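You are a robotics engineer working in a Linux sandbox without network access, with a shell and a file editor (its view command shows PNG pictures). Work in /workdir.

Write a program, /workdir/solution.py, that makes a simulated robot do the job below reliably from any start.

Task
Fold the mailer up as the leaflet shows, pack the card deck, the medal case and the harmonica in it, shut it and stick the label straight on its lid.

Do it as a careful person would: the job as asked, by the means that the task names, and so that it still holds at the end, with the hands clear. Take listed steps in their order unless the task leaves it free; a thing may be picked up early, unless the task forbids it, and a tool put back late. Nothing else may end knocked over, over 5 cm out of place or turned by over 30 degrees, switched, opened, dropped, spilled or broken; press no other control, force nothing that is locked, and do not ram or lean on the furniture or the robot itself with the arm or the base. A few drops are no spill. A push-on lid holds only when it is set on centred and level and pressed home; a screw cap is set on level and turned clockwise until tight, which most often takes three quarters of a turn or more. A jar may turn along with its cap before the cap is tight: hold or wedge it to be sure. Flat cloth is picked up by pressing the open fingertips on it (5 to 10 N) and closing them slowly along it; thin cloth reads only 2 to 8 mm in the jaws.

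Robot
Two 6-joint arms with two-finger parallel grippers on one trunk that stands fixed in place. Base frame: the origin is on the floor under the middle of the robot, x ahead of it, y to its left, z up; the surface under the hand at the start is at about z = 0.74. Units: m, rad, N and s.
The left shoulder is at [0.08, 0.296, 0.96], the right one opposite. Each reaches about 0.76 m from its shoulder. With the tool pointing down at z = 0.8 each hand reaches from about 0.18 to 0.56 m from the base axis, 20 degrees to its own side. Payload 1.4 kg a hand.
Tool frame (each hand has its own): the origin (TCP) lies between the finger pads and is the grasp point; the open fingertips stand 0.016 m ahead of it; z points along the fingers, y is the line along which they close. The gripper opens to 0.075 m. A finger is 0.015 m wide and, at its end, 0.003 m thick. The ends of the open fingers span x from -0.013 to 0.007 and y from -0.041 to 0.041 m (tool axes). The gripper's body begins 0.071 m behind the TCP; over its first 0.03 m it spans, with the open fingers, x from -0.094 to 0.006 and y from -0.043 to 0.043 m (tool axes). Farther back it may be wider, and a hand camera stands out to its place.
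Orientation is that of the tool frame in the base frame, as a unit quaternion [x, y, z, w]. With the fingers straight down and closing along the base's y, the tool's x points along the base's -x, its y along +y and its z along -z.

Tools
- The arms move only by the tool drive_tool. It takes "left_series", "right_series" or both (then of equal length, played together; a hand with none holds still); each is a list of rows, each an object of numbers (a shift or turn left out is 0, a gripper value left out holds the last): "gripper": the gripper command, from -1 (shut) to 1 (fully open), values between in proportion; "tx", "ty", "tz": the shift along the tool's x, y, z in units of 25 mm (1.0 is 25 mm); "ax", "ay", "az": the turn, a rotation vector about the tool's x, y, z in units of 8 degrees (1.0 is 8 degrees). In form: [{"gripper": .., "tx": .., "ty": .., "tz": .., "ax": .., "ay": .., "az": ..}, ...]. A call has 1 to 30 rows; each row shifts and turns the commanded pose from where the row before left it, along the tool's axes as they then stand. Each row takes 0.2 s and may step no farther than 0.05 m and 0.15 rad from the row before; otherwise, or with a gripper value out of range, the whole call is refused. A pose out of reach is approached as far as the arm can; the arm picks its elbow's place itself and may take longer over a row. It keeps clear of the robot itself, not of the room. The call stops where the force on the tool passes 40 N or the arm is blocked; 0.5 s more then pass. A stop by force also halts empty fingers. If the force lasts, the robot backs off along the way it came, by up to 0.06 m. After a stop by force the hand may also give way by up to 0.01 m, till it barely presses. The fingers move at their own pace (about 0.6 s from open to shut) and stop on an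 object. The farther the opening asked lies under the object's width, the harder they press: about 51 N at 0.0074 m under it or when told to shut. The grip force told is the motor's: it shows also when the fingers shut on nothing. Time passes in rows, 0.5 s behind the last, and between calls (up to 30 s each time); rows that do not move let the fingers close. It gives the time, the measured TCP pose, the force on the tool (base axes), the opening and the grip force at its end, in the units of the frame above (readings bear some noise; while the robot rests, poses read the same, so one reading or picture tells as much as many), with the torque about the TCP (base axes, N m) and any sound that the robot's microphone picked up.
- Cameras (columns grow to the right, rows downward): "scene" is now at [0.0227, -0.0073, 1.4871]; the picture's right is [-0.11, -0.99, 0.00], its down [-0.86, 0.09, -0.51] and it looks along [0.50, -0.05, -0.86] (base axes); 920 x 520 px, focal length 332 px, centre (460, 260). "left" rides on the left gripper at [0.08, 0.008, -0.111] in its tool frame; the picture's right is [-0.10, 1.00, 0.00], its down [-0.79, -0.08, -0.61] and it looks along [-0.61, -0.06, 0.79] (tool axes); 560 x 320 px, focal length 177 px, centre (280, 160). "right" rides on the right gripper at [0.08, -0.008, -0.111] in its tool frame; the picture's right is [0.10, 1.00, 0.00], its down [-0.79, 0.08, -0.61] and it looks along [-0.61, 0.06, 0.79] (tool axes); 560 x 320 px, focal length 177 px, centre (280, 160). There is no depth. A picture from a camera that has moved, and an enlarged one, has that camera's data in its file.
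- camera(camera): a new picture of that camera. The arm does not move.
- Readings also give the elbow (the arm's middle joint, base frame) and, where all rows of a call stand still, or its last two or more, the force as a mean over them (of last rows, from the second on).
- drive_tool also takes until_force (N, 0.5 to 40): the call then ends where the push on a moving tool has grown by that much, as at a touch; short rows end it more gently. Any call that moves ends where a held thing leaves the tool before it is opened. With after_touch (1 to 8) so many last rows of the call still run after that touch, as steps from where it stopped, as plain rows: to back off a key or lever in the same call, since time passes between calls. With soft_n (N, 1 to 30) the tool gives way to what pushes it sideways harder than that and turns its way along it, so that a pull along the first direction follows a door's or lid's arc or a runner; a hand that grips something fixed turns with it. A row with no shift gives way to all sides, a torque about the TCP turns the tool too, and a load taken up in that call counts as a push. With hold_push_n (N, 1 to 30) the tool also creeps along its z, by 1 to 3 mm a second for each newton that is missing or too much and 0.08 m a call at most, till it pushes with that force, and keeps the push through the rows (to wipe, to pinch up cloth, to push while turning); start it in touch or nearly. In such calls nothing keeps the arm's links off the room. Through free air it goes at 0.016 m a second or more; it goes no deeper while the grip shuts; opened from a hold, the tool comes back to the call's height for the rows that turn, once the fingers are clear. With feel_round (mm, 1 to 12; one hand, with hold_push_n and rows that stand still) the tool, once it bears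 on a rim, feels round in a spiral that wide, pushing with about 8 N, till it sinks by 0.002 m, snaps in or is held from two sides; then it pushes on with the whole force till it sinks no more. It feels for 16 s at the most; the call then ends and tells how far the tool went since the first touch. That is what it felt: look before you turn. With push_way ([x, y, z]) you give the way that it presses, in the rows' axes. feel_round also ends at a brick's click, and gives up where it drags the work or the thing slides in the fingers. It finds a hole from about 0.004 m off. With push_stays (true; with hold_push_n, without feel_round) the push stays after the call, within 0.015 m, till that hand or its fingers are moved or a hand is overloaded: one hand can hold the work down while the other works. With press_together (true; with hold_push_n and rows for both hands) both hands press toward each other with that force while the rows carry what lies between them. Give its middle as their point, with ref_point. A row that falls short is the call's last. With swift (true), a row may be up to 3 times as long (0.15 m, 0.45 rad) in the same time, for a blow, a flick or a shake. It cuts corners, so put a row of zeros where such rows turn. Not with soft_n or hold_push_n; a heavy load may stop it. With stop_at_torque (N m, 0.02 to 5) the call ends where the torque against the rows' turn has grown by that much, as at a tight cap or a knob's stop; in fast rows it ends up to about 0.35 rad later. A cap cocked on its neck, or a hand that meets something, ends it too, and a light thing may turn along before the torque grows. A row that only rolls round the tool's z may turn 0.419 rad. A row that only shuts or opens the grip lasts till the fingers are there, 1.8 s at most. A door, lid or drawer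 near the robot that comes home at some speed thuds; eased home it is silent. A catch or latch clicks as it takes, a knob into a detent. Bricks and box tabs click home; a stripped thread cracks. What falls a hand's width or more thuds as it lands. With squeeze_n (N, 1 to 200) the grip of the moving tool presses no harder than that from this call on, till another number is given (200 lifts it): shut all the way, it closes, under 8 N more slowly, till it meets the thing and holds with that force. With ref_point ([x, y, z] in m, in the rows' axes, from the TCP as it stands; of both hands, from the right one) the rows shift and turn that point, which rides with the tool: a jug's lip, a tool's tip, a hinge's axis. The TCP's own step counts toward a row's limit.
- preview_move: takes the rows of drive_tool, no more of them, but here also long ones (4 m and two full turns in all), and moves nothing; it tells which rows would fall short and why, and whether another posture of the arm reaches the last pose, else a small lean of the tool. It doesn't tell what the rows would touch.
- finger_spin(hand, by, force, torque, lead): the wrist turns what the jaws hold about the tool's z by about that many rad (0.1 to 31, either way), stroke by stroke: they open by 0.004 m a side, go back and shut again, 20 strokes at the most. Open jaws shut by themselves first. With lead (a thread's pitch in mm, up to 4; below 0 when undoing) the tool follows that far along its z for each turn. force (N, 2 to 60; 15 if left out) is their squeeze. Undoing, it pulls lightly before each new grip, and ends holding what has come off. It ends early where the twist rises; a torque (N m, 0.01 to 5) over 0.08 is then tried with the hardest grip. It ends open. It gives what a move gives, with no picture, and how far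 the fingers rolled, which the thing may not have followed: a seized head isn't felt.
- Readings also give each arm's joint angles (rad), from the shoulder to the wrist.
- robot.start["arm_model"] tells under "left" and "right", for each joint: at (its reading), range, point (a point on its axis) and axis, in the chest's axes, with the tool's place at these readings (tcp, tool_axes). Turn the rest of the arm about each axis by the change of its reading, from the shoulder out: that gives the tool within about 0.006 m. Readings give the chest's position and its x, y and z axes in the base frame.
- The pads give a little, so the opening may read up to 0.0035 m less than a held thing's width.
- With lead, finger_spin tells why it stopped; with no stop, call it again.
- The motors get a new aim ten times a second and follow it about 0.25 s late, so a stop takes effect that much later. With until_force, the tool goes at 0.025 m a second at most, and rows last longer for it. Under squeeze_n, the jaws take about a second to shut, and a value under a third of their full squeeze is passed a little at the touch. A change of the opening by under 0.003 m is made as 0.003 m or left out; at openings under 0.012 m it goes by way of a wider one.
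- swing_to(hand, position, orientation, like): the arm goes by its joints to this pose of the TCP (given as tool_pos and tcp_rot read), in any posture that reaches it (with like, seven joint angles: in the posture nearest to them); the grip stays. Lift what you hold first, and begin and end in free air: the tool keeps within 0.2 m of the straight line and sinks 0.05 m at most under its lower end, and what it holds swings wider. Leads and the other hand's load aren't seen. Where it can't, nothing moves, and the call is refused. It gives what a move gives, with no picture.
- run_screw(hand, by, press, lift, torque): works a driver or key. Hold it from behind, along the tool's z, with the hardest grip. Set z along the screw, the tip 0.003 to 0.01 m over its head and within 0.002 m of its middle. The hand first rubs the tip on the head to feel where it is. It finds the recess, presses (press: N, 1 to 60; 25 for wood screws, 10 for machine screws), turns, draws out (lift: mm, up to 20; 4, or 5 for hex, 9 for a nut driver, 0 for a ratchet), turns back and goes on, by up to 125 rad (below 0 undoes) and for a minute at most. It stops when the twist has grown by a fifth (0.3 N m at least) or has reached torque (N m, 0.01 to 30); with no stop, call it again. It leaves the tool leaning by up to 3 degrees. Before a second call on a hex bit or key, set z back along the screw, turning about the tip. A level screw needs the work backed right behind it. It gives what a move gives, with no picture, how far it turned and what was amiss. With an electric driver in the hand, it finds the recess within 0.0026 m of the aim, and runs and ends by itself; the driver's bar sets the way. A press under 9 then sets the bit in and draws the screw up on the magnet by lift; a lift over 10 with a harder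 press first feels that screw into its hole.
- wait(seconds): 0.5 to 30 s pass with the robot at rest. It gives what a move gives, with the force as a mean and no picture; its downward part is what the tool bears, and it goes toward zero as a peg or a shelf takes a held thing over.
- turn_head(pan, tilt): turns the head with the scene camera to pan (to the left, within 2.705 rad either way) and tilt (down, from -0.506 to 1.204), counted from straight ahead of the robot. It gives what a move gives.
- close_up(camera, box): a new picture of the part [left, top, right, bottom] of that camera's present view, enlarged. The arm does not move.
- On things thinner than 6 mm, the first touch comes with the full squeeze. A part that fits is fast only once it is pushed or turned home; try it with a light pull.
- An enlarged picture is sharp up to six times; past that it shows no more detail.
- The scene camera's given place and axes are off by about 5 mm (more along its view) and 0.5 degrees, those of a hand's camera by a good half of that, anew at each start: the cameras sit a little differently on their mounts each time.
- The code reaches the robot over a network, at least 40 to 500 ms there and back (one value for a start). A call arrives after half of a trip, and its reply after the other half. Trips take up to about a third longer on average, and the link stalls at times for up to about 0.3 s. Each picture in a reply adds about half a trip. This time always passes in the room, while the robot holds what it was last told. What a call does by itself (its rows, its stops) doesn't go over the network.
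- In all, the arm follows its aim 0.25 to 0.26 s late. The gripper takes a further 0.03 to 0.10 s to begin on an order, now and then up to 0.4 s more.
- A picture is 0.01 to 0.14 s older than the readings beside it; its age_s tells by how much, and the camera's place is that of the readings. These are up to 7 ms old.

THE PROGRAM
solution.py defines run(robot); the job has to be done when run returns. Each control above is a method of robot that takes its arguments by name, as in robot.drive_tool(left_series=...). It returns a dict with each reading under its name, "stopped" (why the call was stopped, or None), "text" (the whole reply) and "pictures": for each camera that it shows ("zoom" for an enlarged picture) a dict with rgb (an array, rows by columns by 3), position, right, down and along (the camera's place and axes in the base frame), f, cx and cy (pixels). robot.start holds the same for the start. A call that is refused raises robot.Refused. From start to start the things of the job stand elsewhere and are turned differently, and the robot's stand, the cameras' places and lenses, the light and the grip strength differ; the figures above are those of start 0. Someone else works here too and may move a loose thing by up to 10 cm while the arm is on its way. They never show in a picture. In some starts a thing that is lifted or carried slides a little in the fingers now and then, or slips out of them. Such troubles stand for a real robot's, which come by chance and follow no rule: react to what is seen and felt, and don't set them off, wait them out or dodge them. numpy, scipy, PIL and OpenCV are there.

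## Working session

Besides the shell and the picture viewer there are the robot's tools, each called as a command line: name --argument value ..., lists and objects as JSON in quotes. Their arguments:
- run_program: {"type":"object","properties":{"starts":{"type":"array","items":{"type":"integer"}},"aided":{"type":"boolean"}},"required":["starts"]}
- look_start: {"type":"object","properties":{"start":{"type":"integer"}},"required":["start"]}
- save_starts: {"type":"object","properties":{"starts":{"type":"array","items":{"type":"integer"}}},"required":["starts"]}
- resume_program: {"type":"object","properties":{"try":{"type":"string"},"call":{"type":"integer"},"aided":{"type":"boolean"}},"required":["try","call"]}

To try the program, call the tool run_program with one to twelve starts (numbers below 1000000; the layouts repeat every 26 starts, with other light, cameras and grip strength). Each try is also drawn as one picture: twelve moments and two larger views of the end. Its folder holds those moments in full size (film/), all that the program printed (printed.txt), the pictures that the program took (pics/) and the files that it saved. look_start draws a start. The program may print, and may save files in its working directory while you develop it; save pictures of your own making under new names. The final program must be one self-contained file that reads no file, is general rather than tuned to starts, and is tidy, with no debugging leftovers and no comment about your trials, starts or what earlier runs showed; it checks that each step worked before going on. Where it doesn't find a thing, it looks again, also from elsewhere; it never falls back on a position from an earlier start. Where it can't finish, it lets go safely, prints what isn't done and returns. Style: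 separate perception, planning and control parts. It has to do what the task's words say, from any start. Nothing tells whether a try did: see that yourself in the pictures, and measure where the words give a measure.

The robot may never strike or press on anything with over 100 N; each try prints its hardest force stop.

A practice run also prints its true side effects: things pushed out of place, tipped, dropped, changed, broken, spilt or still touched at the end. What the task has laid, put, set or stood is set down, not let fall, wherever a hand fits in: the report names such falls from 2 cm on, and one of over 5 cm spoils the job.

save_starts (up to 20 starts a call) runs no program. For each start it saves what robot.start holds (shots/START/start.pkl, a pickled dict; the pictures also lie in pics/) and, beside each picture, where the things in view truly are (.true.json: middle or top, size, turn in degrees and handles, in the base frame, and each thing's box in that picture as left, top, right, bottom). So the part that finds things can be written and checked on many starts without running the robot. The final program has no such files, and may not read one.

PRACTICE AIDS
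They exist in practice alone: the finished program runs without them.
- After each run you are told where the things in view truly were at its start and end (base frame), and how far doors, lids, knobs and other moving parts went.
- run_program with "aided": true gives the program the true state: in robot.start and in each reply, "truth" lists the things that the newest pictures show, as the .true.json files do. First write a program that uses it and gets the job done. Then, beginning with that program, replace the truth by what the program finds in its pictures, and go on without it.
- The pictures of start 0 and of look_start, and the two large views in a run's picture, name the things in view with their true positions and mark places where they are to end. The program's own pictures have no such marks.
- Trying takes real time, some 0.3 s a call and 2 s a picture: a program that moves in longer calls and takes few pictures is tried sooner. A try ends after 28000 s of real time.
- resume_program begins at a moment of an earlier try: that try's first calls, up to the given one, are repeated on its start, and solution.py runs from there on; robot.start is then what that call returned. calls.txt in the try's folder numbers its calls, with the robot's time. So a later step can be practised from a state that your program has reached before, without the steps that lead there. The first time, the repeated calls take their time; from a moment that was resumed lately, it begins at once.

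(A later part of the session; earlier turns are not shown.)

```bash
cd /workdir && cat src/c_mailer.py src/d2_track.py
```

```text
# ======================================================================
# Model of the mailer and of the room
# ======================================================================

CARD = 0.003
SIGN = {"left": -1, "right": 1}
OTHER = {"left": "right", "right": "left"}


class Panel:
    """A convex piece of the blank, in the flat blank's axes: x right, y toward the lid, z up."""

    def __init__(self, corners, parent=None, hinge=(0, 0), outward=(1, 0)):
        corners = np.array(corners, float)
        if cv2.contourArea(corners.astype(np.float32), oriented=True) < 0:
            corners = corners[::-1]
        self.corners = np.c_[corners, np.zeros(len(corners))]
        self.normals = unit(np.cross(np.roll(self.corners, -1, 0) - self.corners, EZ))
        self.parent = parent
        self.hinge = np.array([*hinge, 0.0])
        self.outward = np.array([*outward, 0.0])
        self.axis = np.cross(self.outward, EZ)

    def outside(self, points):
        """How far points lie outside the outline, seen along the panel's normal."""
        return (points @ self.normals.T - dot(self.corners, self.normals)).max(-1)


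def blank_panels():
    def both_ways(half):
        return half + [(-x, y) for x, y in half[::-1]]

    panels = {
        "base": Panel(both_ways([(0.0983, -0.059), (0.0983, 0.059)])),
        "front wall": Panel(both_ways([(0.095, -0.1315), (0.095, -0.059)]), "base", (0, -0.059), (0, -1)),
        "back wall": Panel(both_ways([(0.095, 0.059), (0.095, 0.132)]), "base", (0, 0.059), (0, 1)),
        "lid": Panel(both_ways([(0.0868, 0.132), (0.0868, 0.2469)]), "back wall", (0, 0.132), (0, 1)),
        "tuck flap": Panel(both_ways([(0.0822, 0.2469), (0.0822, 0.2935), (0.0763, 0.3076), (0.0622, 0.3135)]),
                           "lid", (0, 0.2469), (0, 1))}
    ear = [(0.095, 0.0625), (0.146, 0.0625), (0.149, 0.0655), (0.149, 0.115), (0.123, 0.128), (0.095, 0.130)]
    wing = [(0.0868, 0.1335), (0.105, 0.137), (0.120, 0.146), (0.136, 0.163), (0.150, 0.183), (0.150, 0.2175),
            (0.0868, 0.240)]

    def strip(near, far, near_half, far_half):
        return [(near, -near_half), (far, -far_half), (far, far_half), (near, near_half)]

    for side, s in SIGN.items():
        for name, corners, parent, hinge in (
                ("front ear", [(x, -y) for x, y in ear], "front wall", 0.095),
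                ("back ear", ear, "back wall", 0.095),
                ("lid wing", wing, "lid", 0.0868),
                ("outer wall", strip(0.0983, 0.1713, 0.0605, 0.0605), "base", 0.0983),
                ("wall top", strip(0.1713, 0.1782, 0.0565, 0.0565), side + " outer wall", 0.1713),
                ("inner wall", strip(0.1782, 0.2487, 0.0565, 0.054), side + " wall top", 0.1782)):
            panels[f"{side} {name}"] = Panel([(s * x, y) for x, y in corners], parent, (s * hinge, 0), (s, 0))
    return panels


PANELS = blank_panels()
CREASES = [name for name in PANELS if name != "base"]


def off_blank(points):
    """How far points lie outside the flat blank."""
    return np.min([panel.outside(points) for panel in PANELS.values()], axis=0)


class Rim:
    """Points along the rims of all panels, with their panel's number and the ways along and out of the rim."""

    def __init__(self, step):
        rows = []
        for number, panel in enumerate(PANELS.values()):
            for a, b, out in zip(panel.corners, np.roll(panel.corners, -1, 0), panel.normals):
                count = max(1, round(np.linalg.norm(b - a) / step))
                rows += [(number, a + (b - a) * (k + 0.5) / count, unit(b - a), out) for k in range(count)]
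        self.panel, self.points, self.along, self.out = (np.array(column) for column in zip(*rows))
        x, y = np.abs(self.points[:, 0]), self.points[:, 1]
        self.plain = ~((x < 0.014) & (y < -0.13) | (x > 0.248) & (np.abs(np.abs(y) - 0.0315) < 0.014))
        self.cut = off_blank(self.points + 0.0007 * self.out) > 0
        self.open = self.plain & (off_blank(self.points + 0.009 * self.out) > 0.007)


RIM = Rim(0.008)
OUTLINE = RIM.points[RIM.cut]


def spots_on(names, step, inset=0.0):
    """A grid of points on some panels of the flat blank."""
    grid = np.stack(np.meshgrid(np.arange(-0.27, 0.27, step), np.arange(-0.12, 0.32, step), 0.0), -1).reshape(-1, 3)
    return grid[np.min([PANELS[name].outside(grid) for name in names], axis=0) < -inset]


class Mailer:
    """Where the mailer lies and how far each crease is folded (degrees); the numbers may be stacks."""

    def __init__(self, x, y, yaw, angles=None):
        self.x, self.y, self.yaw = x, y, yaw
        self.angles = dict(angles or dict.fromkeys(CREASES, 0.0))
        self.pose = level(x, y, yaw, TABLE_Z + CARD / 2)

    @staticmethod
    def of(numbers):
        x, y, yaw, *angles = np.moveaxis(numbers, -1, 0)
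        return Mailer(x, y, yaw, zip(CREASES, angles))

    def numbers(self):
        return np.array([self.x, self.y, self.yaw, *(self.angles[name] for name in CREASES)], float)

    def folded(self, angles):
        return Mailer(self.x, self.y, self.yaw, {**self.angles, **angles})

    def moved(self, x, y, yaw):
        return Mailer(x, y, yaw, self.angles)

    def on_front_wall(self, angle):
        """The mailer rocked up by an angle about the crease of its front wall, which stays on the table."""
        rocked = self.folded({"front wall": angle})
        rocked.pose = rocked.pose @ inverse(rocked.frames()["front wall"]) @ rocked.pose
        return rocked

    def frames(self):
        """For each panel, the transform from the flat blank's axes to the room."""
        frames = {"base": self.pose}
        for name in CREASES:
            panel = PANELS[name]
            fold = turned(panel.axis, self.angles[name])
            frames[name] = frames[panel.parent] @ frame(fold, panel.hinge - fold @ panel.hinge)
        return frames

    def lying(self):
        """The panels that lie flat on the table."""
        return [name for name, T in self.frames().items() if T[2, 2] > 0.998 and T[2, 3] < TABLE_Z + 0.02]

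    def point(self, x, y, z):
        return place(self.pose, [x, y, z])

    def way(self, x, y, z):
        return self.pose[:3, :3] @ unit([x, y, z])

    def distance(self, points, skip=()):
        """Distance of points from the card."""
        nearest = np.full(points.shape[:-1], np.inf)
        for name, T in self.frames().items():
            if name not in skip:
                local = (points - T[:3, 3]) @ T[:3, :3]
                across = np.abs(local[..., 2]) - CARD / 2
                along = PANELS[name].outside(local)
                gap = np.hypot(np.maximum(across, 0), np.maximum(along, 0)) + np.minimum(np.maximum(across, along), 0)
                nearest = np.minimum(nearest, gap)
        return nearest


class Block:
    """An upright box: an item, the feeder, the leaflet's stand, the robot's platform."""

    def __init__(self, centre, yaw, size):
        self.centre, self.yaw, self.size = np.array(centre, float), yaw, np.array(size, float)
        self.pose = frame(turned(EZ, yaw), self.centre)

    def distance(self, points):
        beyond = np.abs((points - self.centre) @ self.pose[:3, :3]) - self.size / 2
        return np.linalg.norm(np.maximum(beyond, 0), axis=-1) + np.minimum(beyond.max(-1), 0)

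    def corners(self):
        return place(self.pose, np.array([(x, y, z) for x in (-1, 1) for y in (-1, 1) for z in (-1, 1)]) * self.size / 2)


def feeder_under(label):
    return Block(place(label, [0, 0.038, -0.0375]), yaw_of(label), (0.12, 0.118, 0.075))


ITEMS = {"card deck": (0.088, 0.056, 0.017), "medal case": (0.08, 0.05, 0.017), "harmonica": (0.102, 0.027, 0.017)}
LABEL = (0.07, 0.09)
LABEL_Z = TABLE_Z + 0.075
PLATFORM = Block((-0.05, 0, 0.885), 0, (0.41, 0.84, 0.045))
TRUNK = Block((-0.03, 0, 1.1), 0, (0.18, 0.14, 0.9))


# ======================================================================
# Perception: the shape of the mailer
# ======================================================================

PANEL_CORNERS = np.array([panel.corners[np.minimum(np.arange(8), len(panel.corners) - 1)] for panel in PANELS.values()])


def lineage(name):
    return [] if name == "base" else [name] + lineage(PANELS[name].parent)


FINE_SPREAD = np.array([0.004, 0.004, 2.5] + [6] * len(CREASES))
LEAST = np.array([-np.inf] * 3 + [-3 if PANELS[name].parent == "base" else -45 for name in CREASES])
CARRIES = np.array([[crease in lineage(name) for crease in CREASES] for name in PANELS])


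def stacked_frames(numbers):
    return np.stack(list(Mailer.of(numbers).frames().values()), -3)


def nearness(frames, eye, rays):
    """For rays from the eye, one over the multiple of the ray at which it first meets the card; else 0."""
    corners = place(frames, PANEL_CORNERS) - eye
    heights = dot(corners[..., 0, :], frames[..., :3, 2])[..., None] + 1e-9
    sides = np.cross(corners, np.roll(corners, -1, -2)) * np.sign(heights)[..., None]
    planes = np.concatenate([(frames[..., :3, 2] / heights)[..., None, :], sides], -2).swapaxes(-2, -3)
    planes = planes.reshape(*planes.shape[:-3], -1, 3).astype(np.float32)
    values = planes @ np.swapaxes(rays, -1, -2).astype(np.float32)
    values = values.reshape(*values.shape[:-2], 9, len(PANELS), -1)
    return np.where(values[..., 1:, :, :].min(-3) >= 0, values[..., 0, :, :], 0).max(-2)


class Evidence:
    """What one view says about the mailer: where edges run, and where card or table shows."""

    def __init__(self, view, middle):
        self.view = view
        millimetre = float(view.scale(middle)) / 1000
        blur = max(0.8 * millimetre, 0.8)
        known = view.known(max(2.5 * millimetre, 2.5))
        tensor = 0
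        for image, gain in ((view.light, 1.0), (view.cardness, 0.4)):
            smooth = cv2.GaussianBlur(image, (0, 0), blur) * gain * 2.5 * blur
            dx, dy = (cv2.Sobel(smooth, cv2.CV_32F, *order) / 8 for order in ((1, 0), (0, 1)))
            tensor = tensor + np.dstack([dx * dx, dx * dy, dy * dy]) * known[..., None]
        self.sharp = np.dstack([cv2.GaussianBlur(tensor, (0, 0), blur), known])
        capped = tensor / (1 + (tensor[..., :1] + tensor[..., 2:]) / 0.04)
        self.soft = np.dstack([cv2.GaussianBlur(capped, (0, 0), 3 * blur) * 2, known])
        self.cell = max(round(7 * millimetre), 4)
        step = max(round(10 * millimetre), 8)
        rows, columns = np.nonzero((view.card | view.table)[::step, ::step] & (known[::step, ::step] > 0))
        rays = view.rays(np.c_[columns, rows] * float(step))
        near = np.linalg.norm(np.cross(unit(rays), middle - view.eye), axis=1) < 0.33
        self.rays, self.is_card = rays[near], view.card[rows * step, columns * step][near]

    def rims(self, frames):
        """The rims' points, the ways across them, how much each one counts and how well its flutes show."""
        T = frames[..., RIM.panel, :3, :]
        points, along, out = ((T[..., :3] @ v[..., None])[..., 0] for v in (RIM.points, RIM.along, RIM.out))
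        points, normal = points + T[..., 3], T[..., 2]
        toward = unit(self.view.eye - points)
        face_only = (dot(out, toward) < 0) | ~RIM.cut
        points = points + normal * (face_only * np.sign(dot(normal, toward)) * CARD / 2)[..., None]
        rays = points - self.view.eye
        seen = nearness(frames, self.view.eye, rays) < 1 + 0.004 / np.linalg.norm(rays, axis=-1)
        across = np.cross(along, toward)
        weights = np.linalg.norm(across, axis=-1) * seen * np.where(RIM.cut, 1, 0.5) * RIM.plain
        return points, unit(across), weights, np.where(face_only, 0, np.clip(3 * dot(out, toward), 0, 1))

    def contrast(self, tensor, points, across):
        """The step in brightness or colour across the rims, and whether the picture tells."""
        n = unit(self.view.pixels(points + 0.001 * across) - self.view.pixels(points))
        xx, xy, yy, known = np.moveaxis(self.view.sample(tensor, points), -1, 0)
        return np.sqrt(np.maximum(xx * n[..., 0] ** 2 + 2 * xy * n[..., 0] * n[..., 1] + yy * n[..., 1] ** 2, 0)), known

    def wrong_pixels(self, frames):
        return np.sum((nearness(frames, self.view.eye, self.rays) > 0) != self.is_card, axis=-1)

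    def score(self, frames, tensor):
        """How well each of a stack of shapes explains the view; a bit of an edge earns its credit only once."""
        points, across, weights, fluted = self.rims(frames)
        step, known = self.contrast(tensor, points, across)
        merit = weights * known * (0.8 + 0.7 * fluted) * (np.tanh(step / (0.13 + 0.17 * fluted)) - 0.4)
        cells = (np.clip(self.view.pixels(points), 0, self.view.size) // self.cell).astype(int)
        credit = np.zeros((len(frames), *(self.view.size // self.cell + 1)))
        np.maximum.at(credit, (np.arange(len(frames))[:, None], cells[..., 0], cells[..., 1]), merit)
        return credit.sum((1, 2)) + np.minimum(merit, 0).sum(1) - self.wrong_pixels(frames)

    def edges(self, mailer, frames, reach):
        """Rates of the rims' places by the mailer's numbers, how far off the edges lie, and their weights."""
        points, across, weights, _ = self.rims(frames)
        keep = weights > 0.1
        points, across, weights = points[keep], across[keep], weights[keep]
        offsets = np.linspace(-reach, reach, 21)
        step, known = self.contrast(self.sharp, points[:, None] + offsets[:, None] * across[:, None], across[:, None])
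        misses, heights = peaks(step, offsets)
        axes = np.array([EZ] + [T[:3, :3] @ PANELS[name].axis for name, T in zip(CREASES, frames[1:])])
        pivots = np.array([mailer.pose[:3, 3]] + [place(T, PANELS[name].hinge) for name, T in zip(CREASES, frames[1:])])
        turns = dot(np.cross(axes, points[:, None] - pivots), across[:, None]) * np.radians(1)
        turns[:, 1:] *= CARRIES[RIM.panel[keep]]
        return np.c_[across[:, :2], turns], misses, weights * known[:, 10] * np.clip((heights - 0.04) / 0.1, 0, 1)


def settle(evidence, numbers, expected, spread):
    """Pull the mailer's rims onto the nearest edges; gives the numbers and their uncertainties."""
    for reach in (0.009, 0.007, 0.005, 0.004, 0.003, 0.003):
        found = [e.edges(Mailer.of(numbers), stacked_frames(numbers), reach) for e in evidence]
        rates, misses, weights = (np.concatenate(column) for column in zip(*found))
        change, information = robust_step(rates, misses, weights / 0.002 ** 2, reach / 3, expected - numbers, spread)
        numbers = np.maximum(numbers + change, LEAST)
    return numbers, np.sqrt(np.diag(np.linalg.inv(information)))


def fit_mailer(views, mailer, spread):
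    """The shape that best explains the views, near an expected one.

    Gives the shape, the uncertainties of its numbers and the share of the card that it gets wrong in the first view."""
    evidence = [Evidence(view, mailer.point(0, 0, 0.04)) for view in views]
    expected = mailer.numbers()
    random = np.random.default_rng(0)

    def scores(numbers, kind):
        frames = stacked_frames(numbers)
        penalty = np.sum(np.log1p(((numbers - expected) / spread) ** 2), axis=-1)
        return sum(e.score(frames, getattr(e, kind)) for e in evidence) - 1.5 * penalty

    def distinct(pool, count):
        kept = []
        for numbers in pool:
            if len(kept) < count and all(np.any(np.abs(numbers - other) > FINE_SPREAD) for other in kept):
                kept.append(numbers)
        return np.array(kept)

    loose = spread > FINE_SPREAD
    best = expected[None]
    for turn in range(6 if loose.any() else 0):
        parents = best[(len(best) * random.random(40 + 20 * loose.sum()) ** 2).astype(int)]
        fresh = expected + spread * random.normal(size=parents.shape)
        nudged = parents + spread * random.normal(size=parents.shape) * 0.6 ** turn / 2
        redraw = random.random(parents.shape) < (1.3 / loose.sum() if turn else 1)
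        pool = np.maximum(np.r_[best, np.where(loose, np.where(redraw, fresh, nudged), parents)], LEAST)
        best = distinct(pool[np.argsort(-scores(pool, "soft"))], 8)
    fits = [settle(evidence, numbers, expected, spread) for numbers in distinct([expected, *best], 7)]
    numbers, doubt = fits[np.argmax(scores(np.array([fit[0] for fit in fits]), "sharp"))]
    return Mailer.of(numbers), doubt, evidence[0].wrong_pixels(stacked_frames(numbers)) / max(1, evidence[0].is_card.sum())
```

```bash
cd /workdir && cat src/e1_room.py src/e2_strokes.py
```

```text
# ======================================================================
# Planning: room for the arms
# ======================================================================

ARM_GAP = 0.02
FINGER_COUNT = 2 * len(FINGER_SPHERES)
BULKY = np.r_[0:FINGER_COUNT:3, FINGER_COUNT:FINGER_COUNT + len(BODY_SPHERES)]


def leaning(toward, degrees):
    """Straight down, leant by so many degrees toward a level direction."""
    angle = np.radians(degrees)[..., None]
    return unit(toward) * np.sin(angle) - EZ * np.cos(angle)


def aimed(along, edge):
    """Tool axes: the fingers point along `along`, their straight edge (and the camera) faces `edge`."""
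    z = unit(along)
    x = unit(edge - dot(edge, z)[..., None] * z)
    return np.stack([x, np.cross(z, x), z], -1)


def fingertip(axes, toward, opening):
    """The tool point at the end of the inner face of the finger that lies toward `toward`."""
    return TIP + EY * np.sign(axes[:, 1] @ toward) * opening / 2


class Waypoint:
    """A tool point brought to a place, with a jaw opening and a force that the tool is to exert there."""

    def __init__(self, axes, target, point=TIP, opening=None, force=(0, 0, 0)):
        self.axes, self.target, self.point = axes, np.array(target, float), np.array(point, float)
        self.opening, self.force = opening, np.array(force, float)

    @property
    def pose(self):
        return frame(self.axes, self.target - self.axes @ self.point)

    def but(self, shift=(0, 0, 0), **changes):
        values = {**vars(self), **changes}
        values["target"] = values["target"] + np.asarray(shift, float)
        return Waypoint(**values)

    def slack(self, shift=(0, 0, 0), **changes):
        """The same without a force."""
        return self.but(shift, force=(0, 0, 0), **changes)

    def drawn_back(self, distance, **changes):
        return self.slack(-distance * self.axes[:, 2], **changes)

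    def toward(self, other, share):
        turn = rotation_vector(self.axes.T @ other.axes)
        begin = place(self.pose, other.point)
        opening = other.opening
        if opening is not None and self.opening is not None and self.opening > 0:
            opening = self.opening + (opening - self.opening) * share
        return Waypoint(self.axes @ rotation(turn * share), begin + (other.target - begin) * share, other.point,
                        opening, self.force + (other.force - self.force) * share)


class Room:
    """What the arms have to keep clear of."""

    def __init__(self, hands):
        self.hands = hands
        self.mailer = None
        self.table = None
        self.blocks = {}

    def gaps(self, side, q, opening, mailer=None, skip=(), other=None):
        """Clearances of the fingers and of the rest of the arm, by obstacle, for stacks of joint angles."""
        centres, radii = self.hands[side].arm.spheres(q, opening)
        distances = {"table": centres[..., 2] - TABLE_Z}
        for name, block in {**self.blocks, "platform": PLATFORM, "trunk": TRUNK}.items():
            if name not in skip:
                distances[name] = block.distance(centres) - (ARM_GAP if block in (PLATFORM, TRUNK) else 0)
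        mailer = mailer or self.mailer
        if mailer and "mailer" not in skip:
            distances["mailer"] = mailer.distance(centres, skip)
        if "arm" not in skip:
            partner = self.hands[OTHER[side]]
            theirs, their_radii = partner.arm.spheres(*(other or (partner.q, partner.opening)))
            squares = dot(centres, centres)[..., None] + dot(theirs, theirs) - 2 * centres @ theirs.T
            distances["arm"] = (np.sqrt(np.maximum(squares, 0)) - their_radii).min(-1) - ARM_GAP
        return {name: ((d - radii)[..., :FINGER_COUNT].min(-1), (d - radii)[..., FINGER_COUNT:].min(-1))
                for name, d in distances.items()}

    def clearance(self, side, q, opening, **options):
        return np.min([np.minimum(*pair) for pair in self.gaps(side, q, opening, **options).values()], axis=0)

    def poke_margin(self, side, q, mailer, opening=0):
        """Clearance from things, where the very ends of the fingers may touch."""
        centres, radii = self.hands[side].arm.spheres(q, opening)
        allowance = np.zeros(len(radii))
        allowance[:FINGER_COUNT] = np.tile(np.interp(FINGER_SPHERES[:, 3], [-0.05, -0.01, 0.008], [0, 0.008, 0.03]), 2)
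        distances = [centres[..., 2] - TABLE_Z, mailer.distance(centres)]
        distances += [block.distance(centres) for block in self.blocks.values()]
        return (np.min(distances, axis=0) - radii + allowance).min(-1)

    def robot_margin(self, side, q, others=None, opening=0):
        """Clearance from the robot's own body and from postures of the other arm (its present one by default)."""
        partner = self.hands[OTHER[side]]
        centres, radii = self.hands[side].arm.spheres(q, opening)
        centres, radii = centres[..., BULKY, :], radii[BULKY]
        nearest = np.minimum(PLATFORM.distance(centres), TRUNK.distance(centres))
        for posture in partner.postures() if others is None else others:
            theirs, their_radii = (values[BULKY] for values in partner.arm.spheres(*posture))
            squares = dot(centres, centres)[..., None] + dot(theirs, theirs) - 2 * centres @ theirs.T
            nearest = np.minimum(nearest, (np.sqrt(np.maximum(squares, 0)) - their_radii).min(-1))
        return (nearest - radii).min(-1) - ARM_GAP

    def route(self, side, begin, end, opening, margin=0.02, skip=()):
        """Joint angles from begin to end between which straight lines keep clear, or None."""
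        arm = self.hands[side].arm
        at_ends = self.clearance(side, np.array([begin, end]), opening, skip=skip)
        tips = place(arm.tool(np.array([begin, end])), TIP)

        def is_free(a, b):
            q = np.linspace(a, b, int(np.abs(b - a).max() / 0.04) + 2)
            away = np.linalg.norm(place(arm.tool(q), TIP)[:, None] - tips, axis=-1)
            needed = np.minimum(margin, (at_ends - 0.002 + 0.2 * away).min(-1))
            return bool(np.all(self.clearance(side, q, opening, skip=skip) >= needed))

        def escapes(q):
            T = arm.tool(q)
            for shift in (0.06 * EZ, -0.06 * T[:3, 2], 0.12 * EZ, -0.12 * T[:3, 2], 0.06 * EZ - 0.06 * T[:3, 2]):
                angles, slack = arm.solve(frame(T[:3, :3], T[:3, 3] + shift))
                if slack > 0:
                    yield angles

        if is_free(begin, end):
            return [begin, end]
        trees = [[[q]] + [[q, via] for via in escapes(q) if is_free(q, via)] for q in (begin, end)]
        for first in trees[0]:
            for last in trees[1]:
                if is_free(first[-1], last[-1]):
                    return first + last[::-1]
        random = np.random.default_rng(0)
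        for attempt in range(300):
            grown, facing = trees[attempt % 2], trees[1 - attempt % 2]
            via = grown[random.integers(len(grown))][-1] if attempt % 3 else (begin + end) / 2
            via = via + random.normal(0, 0.25, 6) * [1, 1, 1, 1, 1, 2] + [0, -0.1, 0, 0, 0, 0]
            if arm.solve(arm.tool(via))[1] < 0.05 or np.any(via < arm.limits[:, 0]) or np.any(via > arm.limits[:, 1]):
                continue
            branch, partner = (min(tree, key=lambda b: np.abs(b[-1] - via).sum()) for tree in (grown, facing))
            if is_free(branch[-1], via):
                grown.append(branch + [via])
                if is_free(via, partner[-1]):
                    joined = grown[-1] + partner[::-1]
                    return joined[::-1] if attempt % 2 else joined
        return None


TIP_CORNERS = TIP + np.array([(x, y, 0) for x in (-0.005, 0.005) for y in (-0.003, 0.003)])
POKE_AXES = np.array([aimed(leaning(turned(EZ, way) @ EX, lean), turned(EZ, way + roll) @ EX)
                      for lean in (8, 20, 32, 44, 56, 68) for way in range(0, 360, 45 if lean < 10 else 20)
                      for roll in range(0, 360, 30)])


class Touch:
    """A spot that the shut fingertips press on, the way they press, the force and the mailer's shape meanwhile."""

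    def __init__(self, spot, way, force, mailer):
        self.spot, self.way, self.force, self.mailer = spot, unit(way), np.array(force, float), mailer

    def tool_points(self, axes):
        """The part of the tips that meets the spot first."""
        weights = np.exp((self.way @ axes) @ TIP_CORNERS.T / 0.0007)
        return weights @ TIP_CORNERS / weights.sum(-1, keepdims=True)

    def waypoint(self, axes):
        return Waypoint(axes, self.spot, self.tool_points(axes), 0, self.force)


def rate_pokes(room, side, touch, axes, others):
    """Joint angles and margins (m) for the tool axes that may serve for a touch."""
    arm = room.hands[side].arm
    axes = axes[axes[:, :, 2] @ touch.way > -0.15]
    q, slack = arm.reach(frame(axes, touch.spot - (axes @ touch.tool_points(axes)[..., None])[..., 0]))
    keep = slack > 0.08
    axes, q, slack = axes[keep], q[keep], slack[keep]
    give = touch.force @ arm.jacobian(q, TIP)[:, :3] / JOINT_STIFFNESS
    aims = q + give
    margin = np.minimum(np.minimum(slack, arm.solve(arm.tool(aims))[1]) * 0.08, (0.3 - np.abs(give).max(1)) * 0.2)
    for stage in range(3):
        keep = np.argsort(-margin)[:np.clip(np.sum(margin > 0.002), 40, None)]
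        axes, q, aims, margin = axes[keep], q[keep], aims[keep], margin[keep]
        if stage == 0:
            margin = np.minimum(margin, room.poke_margin(side, q, touch.mailer))
        elif stage == 1:
            for angles in (q, aims):
                margin = np.minimum(margin, room.robot_margin(side, angles, others))
    return axes, q, margin


def plan_pokes(room, side, touches, keys=6, others=None):
    """Waypoints for a row of touches, with the tool turned so that it keeps clear; and the least margin."""
    chosen = np.unique(np.linspace(0, len(touches) - 1, keys).round().astype(int))
    layers, costs, links = [], None, []
    for k in chosen:
        axes, q, margin = rate_pokes(room, side, touches[k], POKE_AXES, others)
        if len(q) == 0:
            return None, -np.inf
        own = np.exp(-margin / 0.007) + 0.01 * np.abs(q[:, 5]) + 0.03 * axes[:, 2, 2]
        if layers:
            total = costs[:, None] + 0.3 * np.sum((layers[-1][1][:, None] - q) ** 2, axis=-1)
            links.append(total.argmin(0))
            own = own + total.min(0)
        costs = own
        layers.append((axes, q, margin))
    picks = [costs.argmin()]
    for link in links[::-1]:
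        picks.insert(0, link[picks[0]])
    key_q = np.array([layer[1][i] for layer, i in zip(layers, picks)])
    q = np.stack([np.interp(np.arange(len(touches)), chosen, column) for column in key_q.T], -1)
    axes = room.hands[side].arm.true_tool(q)[:, :3, :3]
    return [t.waypoint(a) for t, a in zip(touches, axes)], min(layer[2][i] for layer, i in zip(layers, picks))


HOLD_AXES = np.array([aimed(leaning(turned(EZ, way) @ EX, lean), turned(EZ, way + roll) @ EX)
                      for lean in (10, 20, 30, 40) for way in range(0, 360, 20) for roll in range(0, 360, 30)])


def some(things, count):
    return [things[k] for k in np.linspace(0, len(things) - 1, count).round().astype(int)]


def postures_on(hand, path, count=5):
    """Commanded joint angles and openings here and there along a path."""
    path = some(path, count)
    return [(q, w.opening or 0) for q, w in zip(sum(hand.motor_aims(path)), path)]


def plan_hold(room, side, spots, shapes, others, force, opening):
    """How to press the card down at one of some spots, clear of its shapes and of the other arm's postures.

    Open jaws press with both tips, which keeps the card from swivelling. Gives the waypoint and its margin."""
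    arm, choices = room.hands[side].arm, HOLD_AXES[np.abs(HOLD_AXES[:, 2, 1]) * opening < 1e-6]
    axes, spots = np.tile(choices, (len(spots), 1, 1)), np.repeat(spots, len(choices), 0)
    q, slack = arm.reach(frame(axes, spots - axes @ TIP))
    give = -arm.jacobian(q, TIP)[:, 2] / JOINT_STIFFNESS
    forces = np.minimum(force, 0.2 / np.abs(give).max(1))
    aims = q + give * forces[:, None]
    margin = np.minimum(np.minimum(slack, arm.solve(arm.tool(aims))[1]) * 0.08, 0.025)

    def from_things(k):
        gaps = room.gaps(side, q[k], opening, skip=["mailer", "arm"])
        return np.min([body if name == "table" else np.minimum(tips + 0.008, body) for name, (tips, body) in gaps.items()], 0)

    def from_card(k):
        gaps = [room.gaps(side, q[k], opening, shape, shape.lying() + ["arm"])["mailer"] for shape in shapes]
        return np.min([np.minimum(tips + 0.008, body) for tips, body in gaps], 0)

    def from_robot(k):
        return np.minimum(*(room.robot_margin(side, angles[k], others, opening) for angles in (q, aims)))

    live = np.flatnonzero(slack > 0.15)
    if len(live) == 0:
        return None, -np.inf
    for clearance in (from_things, from_robot, from_card):
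        margin[live] = np.minimum(margin[live], clearance(live))
        live = live[np.argsort(-margin[live] - 0.0005 * forces[live])[:max(60, len(live) // 2)]]
    best = live[np.argmax((margin + 0.0005 * forces - 0.004 * axes[:, 2, 2] - 0.001 * np.abs(q[:, 5]))[live])]
    return Waypoint(axes[best], spots[best], opening=opening, force=-forces[best] * EZ), margin[best]


# ======================================================================
# Planning: strokes that fold the walls
# ======================================================================
# Card keeps a fold only after it has been bent far past it, so each crease is first lifted, then folded over.
# A stroke is a list of waypoints; its tables of rows begin with the angle of the fold.

YIELD_MOMENT = 0.22
EDGES = {"back wall": ("left lid wing", (-0.104, 0.234)), "front wall": ("front wall", (0.04, -0.1315)),
         **{side + " outer wall": (side + " inner wall", (sign * 0.2487, 0)) for side, sign in SIGN.items()}}
WALL_HANDS = {"back wall": "left", "front wall": "right"}
ROLL = (" outer wall", " wall top", " inner wall")
PALM = np.array([0.006, 0.0, -0.071])
CORNER = 0.005 * EX


def hand_axes(inward, lean, camera, tilt):
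    """The jaws close along `inward` and the fingers lean that way; the hand tilts toward the side `camera`."""
    return aimed(leaning(inward, lean), camera) @ turned(EY, -tilt)


def past_edge(T, edge, outward, slope, depth):
    """The place on a panel's outer side that a fingertip reaches when it goes `depth` past the edge."""
    return place(T, [*edge, -CARD / 2]) + depth * (slope if slope @ T[:3, 2] < 0 else -T[:3, :3] @ outward)


def edge_height(mailer, crease):
    """How far above the table the edge is by which a crease is lifted."""
    panel, edge = EDGES[crease]
    return place(mailer.frames()[panel], [*edge, -CARD / 2])[2] - TABLE_Z


def onward(first, rows):
    """A table of rows that starts from the present fold."""
    return [first] + [row for row in rows if row[0] > first[0] + 5]


def flick(mailer, crease, push):
    """A fingertip bears squarely on the cut edge of a flat flap and takes it up by friction till the crease gives."""
    (panel, edge), hinge = EDGES[crease], PANELS[crease]
    rim, edge = PANELS[panel], np.array([*edge, -CARD / 2])
    out = rim.normals[np.argmax(dot(rim.normals, edge - rim.corners))]
    camera, moment = (-EX, YIELD_MOMENT) if crease == "back wall" else (-EY, 0.65 * YIELD_MOMENT)
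    path = []
    for angle in np.linspace(0, 40, 11):
        T = Mailer(mailer.x, mailer.y, mailer.yaw).folded({crease: angle}).frames()[panel]
        along, inward = T[:3, :3] @ unit(camera - out * (out @ camera)), -T[:3, :3] @ out
        fingers = leaning(inward * [1, 1, 0], 7 + 0.3 * angle)
        axes = aimed(fingers - along * (along @ fingers), along)
        lift = moment * min(1.1, angle / 18) / ((edge - hinge.hinge) @ hinge.outward)
        path.append(Waypoint(axes, place(T, edge), fingertip(axes, -inward, 0.05), 0.05, push * inward + lift * T[:3, 2]))
    return path


def wing_lift(shapes, wall):
    """A finger under the left wing leads the mailer through some shapes, in which the crease of a wall bends."""
    (panel, edge), path = EDGES["back wall"], []
    inward, camera = unit(np.cross(shapes[0].way(1, 0, 0), EZ)), shapes[0].way(-1, 0, 0)
    for shape in shapes:
        frames = shape.frames()
        normal = frames["back wall"][:3, 2]
        slope = np.degrees(np.arctan2(normal @ inward, normal[2]))
        lean, push, skew = (np.interp(slope, [10, 25, 45, 62, 90], column) for column in (
            [26, 34, 32, 28, 28], [1.5, 1, 0.5, 0, 0], [24, 24, 24, 19, 7]))
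        axes = turned(normal, skew) @ hand_axes(inward, lean, camera, 33)
        depth = np.clip(edge_height(shape, "back wall") - 0.002, 0.005, 0.02)
        tip = past_edge(frames[panel], edge, EY, leaning(inward, lean), depth)
        spoke = tip - place(frames[wall], PANELS[wall].hinge + edge[0] * EX)
        moment = YIELD_MOMENT * min(1.2, (shape.angles[wall] - shapes[0].angles[wall]) / 14)
        force = moment * np.cross(spoke, camera) / (spoke @ spoke) - push * (unit(spoke) + 0.36 * camera)
        path.append(Waypoint(axes, tip, fingertip(axes, -inward, 0.04) + CORNER, 0.04, force))
    return path


def raising(mailer):
    return [mailer.folded({"back wall": angle}) for angle in np.arange(max(mailer.angles["back wall"], 0), 86, 4)]


def rocking(mailer):
    """The shapes of the blank as it is rocked up by its wing; the back crease gives meanwhile."""
    front, back = max(mailer.angles["front wall"], 0), max(mailer.angles["back wall"], 0)
    return [mailer.folded({"back wall": back + (10 + back) * min(1, (angle - front) / 14)}).on_front_wall(angle)
            for angle in np.arange(front, 60, 3)]


def wall_overfold(mailer, wall):
    """The shut fingers shove a raised wall far over; rows: angle, lean, tilt, skew, x, depth, share of the moment."""
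    (panel, (x, y)), crease = EDGES[wall], PANELS[wall]
    inward, camera = mailer.way(*-crease.outward), mailer.way(SIGN[WALL_HANDS[wall]], 0, 0)
    if wall == "back wall":
        rows = onward((mailer.angles[wall], 32, 33, 20, -0.112, 0.022, 0), [
            (55, 32, 33, 18, -0.11, 0.022, 0.7), (76, 32, 31, 8, -0.106, 0.022, 0.8), (98, 32, 25, 0, -0.09, 0.05, 1),
            (126, 30, 15, 0, -0.06, 0.116, 1.1), (140, 22, 5, 0, -0.05, 0.116, 1.4), (142, 22, 5, 0, -0.05, 0.116, 2.3)])
    else:
        rows = onward((mailer.angles[wall] * 0.7, 35, 0, 0, x, 0.018, 0), [
            (80, 32, 0, 0, x, 0.016, 0.8), (140, 30, 0, 0, x, 0.014, 1.4), (142, 30, 0, 0, x, 0.014, 2.5)])
    path = []
    for angle, lean, tilt, skew, x, depth, share in ramp(rows, 5):
        frames = mailer.folded({wall: angle}).frames()
        axes = turned(frames[wall][:3, 2], skew) @ hand_axes(inward, lean, camera, tilt)
        tip = past_edge(frames[panel], (x, y), crease.outward, leaning(inward, lean - 17), depth)
        tip[2] = max(tip[2], TABLE_Z + 0.003)
        lever = (place(inverse(frames[wall]), tip) - crease.hinge) @ crease.outward
        path.append(Waypoint(axes, tip, fingertip(axes, inward, 0.006) + CORNER * min(tilt / 10, 1), 0,
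                             frames[wall][:3, 2] * YIELD_MOMENT * share / lever))
    return path


def wall_pinch(mailer, side, force=0):
    """A hand's hold on the top of the front wall, by which it moves the box or holds it down."""
    T = mailer.frames()["front wall"]
    axes = aimed(T[:3, 1], mailer.way(SIGN[side], 0, 0)) @ turned(EY, -42)
    return Waypoint(axes, place(T, [SIGN[side] * 0.055, -0.1195, 0]), (0, 0, 0), 0, -force * EZ)


def ear_touches(mailer, ear, top):
    """Touches that swing an ear round; they are low, so that the wall gives way little."""
    crease, start = PANELS[ear], mailer.angles[ear]
    spot = np.array([0.139 * crease.outward[0], 0.074 if crease.parent == "back wall" else -0.074, -CARD / 2])
    touches = []
    for angle in np.r_[start - 18, np.linspace(start, top, 19)]:
        giving = np.interp(angle, [0, 90, 140], [0, 3, 4]) * (crease.parent == "back wall")
        shape = mailer.folded({ear: angle, "back wall": mailer.angles["back wall"] + giving})
        T = shape.frames()[ear]
        force = 1.7 * np.clip((angle - start + 5) / 25, 0, 1) * (T[:3, 2] + EZ * np.interp(angle, [50, 90, 130], [0.3, 0, -0.2]))
        touches.append(Touch(place(T, spot), T[:3, 2], force, shape if touches else mailer))
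    return touches


def ear_pinch(mailer, side, wall, angle, opening):
    """A hold on the top of a back ear, by which the back wall is drawn upright."""
    ear = side + " back ear"
    T = mailer.folded({"back wall": wall, ear: angle}).frames()[ear]
    axes = aimed(-T[:3, 1], T[:3, 0] * SIGN[side]) @ turned(EY, -36)
    return Waypoint(axes, place(T, [SIGN[side] * 0.132, 0.113, 0]), (0, 0, 0), opening)


def rolled(mailer, side, outer, top, total):
    return mailer.folded(dict(zip((side + part for part in ROLL), (outer, top, total - outer - top))))


def roll_angle(mailer, side):
    """How far the side's three creases are folded in all."""
    return sum(mailer.angles[side + part] for part in ROLL)


def side_roll(mailer, side):
    """One finger lifts the side by its edge and leads it over the ears.

    Rows: angles in all, of the outer wall and of its top; lean, depth, push along and across the card, opening."""
    inward, camera, (panel, edge) = mailer.way(-SIGN[side], 0, 0), mailer.way(0, -1, 0), EDGES[side + " outer wall"]
    depth = np.clip(edge_height(mailer, side + " outer wall") - 0.003, 0, 0.016)
    now = (roll_angle(mailer, side), mailer.angles[side + " outer wall"], mailer.angles[side + " wall top"])
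    rows = onward((*now, 24, depth, 3, 0, 0.048), [
        (25, 13, 6, 24, depth, 3, 1, 0.048), (45, 30, 8, 24, depth + 0.005, 2.5, 1, 0.048),
        (62, 48, 8, 28, 0.042, 0, 1.3, 0.048), (104, 90, 8, 28, 0.042, 0, 1.5, 0.048),
        (120, 90, 20, 28, 0.042, 0, 4, 0.048), (188, 90, 86, 20, 0.042, 0, 5, 0.048), (205, 90, 88, 10, 0.042, -1, 5, 0.04)])
    path = []
    for total, outer, top, lean, depth, push, lift, opening in ramp(rows, 4):
        T = rolled(mailer, side, outer, top, total).frames()[panel]
        axes, opening = hand_axes(inward, lean, camera, 26), round(opening / 0.004) * 0.004
        point = fingertip(axes, -inward, opening + 0.006 * np.clip((total + lean - 150) / 60, 0, 1)) + CORNER
        tip = past_edge(T, edge, EX * SIGN[side], leaning(inward, lean), depth)
        path.append(Waypoint(axes, tip, point, opening, T[:3, 2] * lift - T[:3, 0] * SIGN[side] * push))
    return path


def side_clasp(mailer, side):
    """The jaws straddle the rolled side, set its outer wall upright and close its inner wall down on the ears."""
    sign, inward, camera = SIGN[side], mailer.way(-SIGN[side], 0, 0), mailer.way(0, -1, 0)
    outer = mailer.angles[side + " outer wall"]
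    bend = roll_angle(mailer, side) - outer
    most_lean = np.interp(bend, [70, 100], [42, 62])
    rows = [(outer + bend, outer, 0.005, 0.007), (outer + bend + 8, min(outer + 8, 90), 0, 0.007),
            (max(90, outer + 9) + bend, 90, -0.002, 0.006), (max(210, 104 + bend), 90, -0.002, 0)]
    path = []
    for total, outer, gap, lift in ramp(rows, 8):
        frames = rolled(mailer, side, outer, min(0.8 * (total - outer), 50 + (total - outer) / 4), total).frames()
        outside = place(frames[side + " outer wall"], [sign * 0.148, 0.008, -CARD / 2 - gap])
        inside, up = place(frames[side + " inner wall"], [sign * 0.212, 0.008, -CARD / 2]), -frames[side + " inner wall"][:3, 2]
        span = inside + up * lift - outside
        lean, opening = np.degrees(np.arctan2(span[2], span @ inward)), min(np.linalg.norm(span), WIDE_OPEN)
        axes = hand_axes(inward, min(lean, most_lean), camera, 26)
        tip = inside + up * (lift * np.clip((most_lean - lean) / 8 + 1, 0, 1) + max(gap, 0))
        path.append(Waypoint(axes, tip, fingertip(axes, inward, opening), opening))
    for bend, z, tilt in ((130, 0.046, 28), (140, 0.038, 32), (150, 0.03, 36), (158, 0.024, 40)):
        axes, slant = hand_axes(inward, 0, camera, tilt), np.radians(180 - bend)
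        opening = 0.0084 + (0.074 - z) * np.tan(slant) + 0.0015 / np.cos(slant)
        path.append(Waypoint(axes, mailer.point(sign * 0.098, 0.008, z), fingertip(axes, -inward, opening), opening))
    return path


def side_closing(mailer, side):
    """Round the foot of the clasped side with open jaws; shut there; the palm on the wall's top."""
    sign, inward, camera = SIGN[side], mailer.way(-SIGN[side], 0, 0), mailer.way(0, -1, 0)
    low = hand_axes(inward, 0, camera, 38)
    return (Waypoint(low, mailer.point(sign * 0.084, 0.024, 0.016), opening=0.036),
            Waypoint(low, mailer.point(sign * 0.095, 0.024, 0.016), opening=0),
            Waypoint(hand_axes(inward, 0, camera, 40), mailer.point(sign * 0.095, -0.034, 0.076), PALM, 0))


def top_press(mailer, side):
    """The slanted edge of the shut fingers on the top of a side wall."""
    inward = mailer.way(-SIGN[side], 0, 0)
    return Waypoint(aimed(leaning(inward, 38), inward), mailer.point(SIGN[side] * 0.091, 0, 0.078), (-0.016, 0, 0.004), 0)
```

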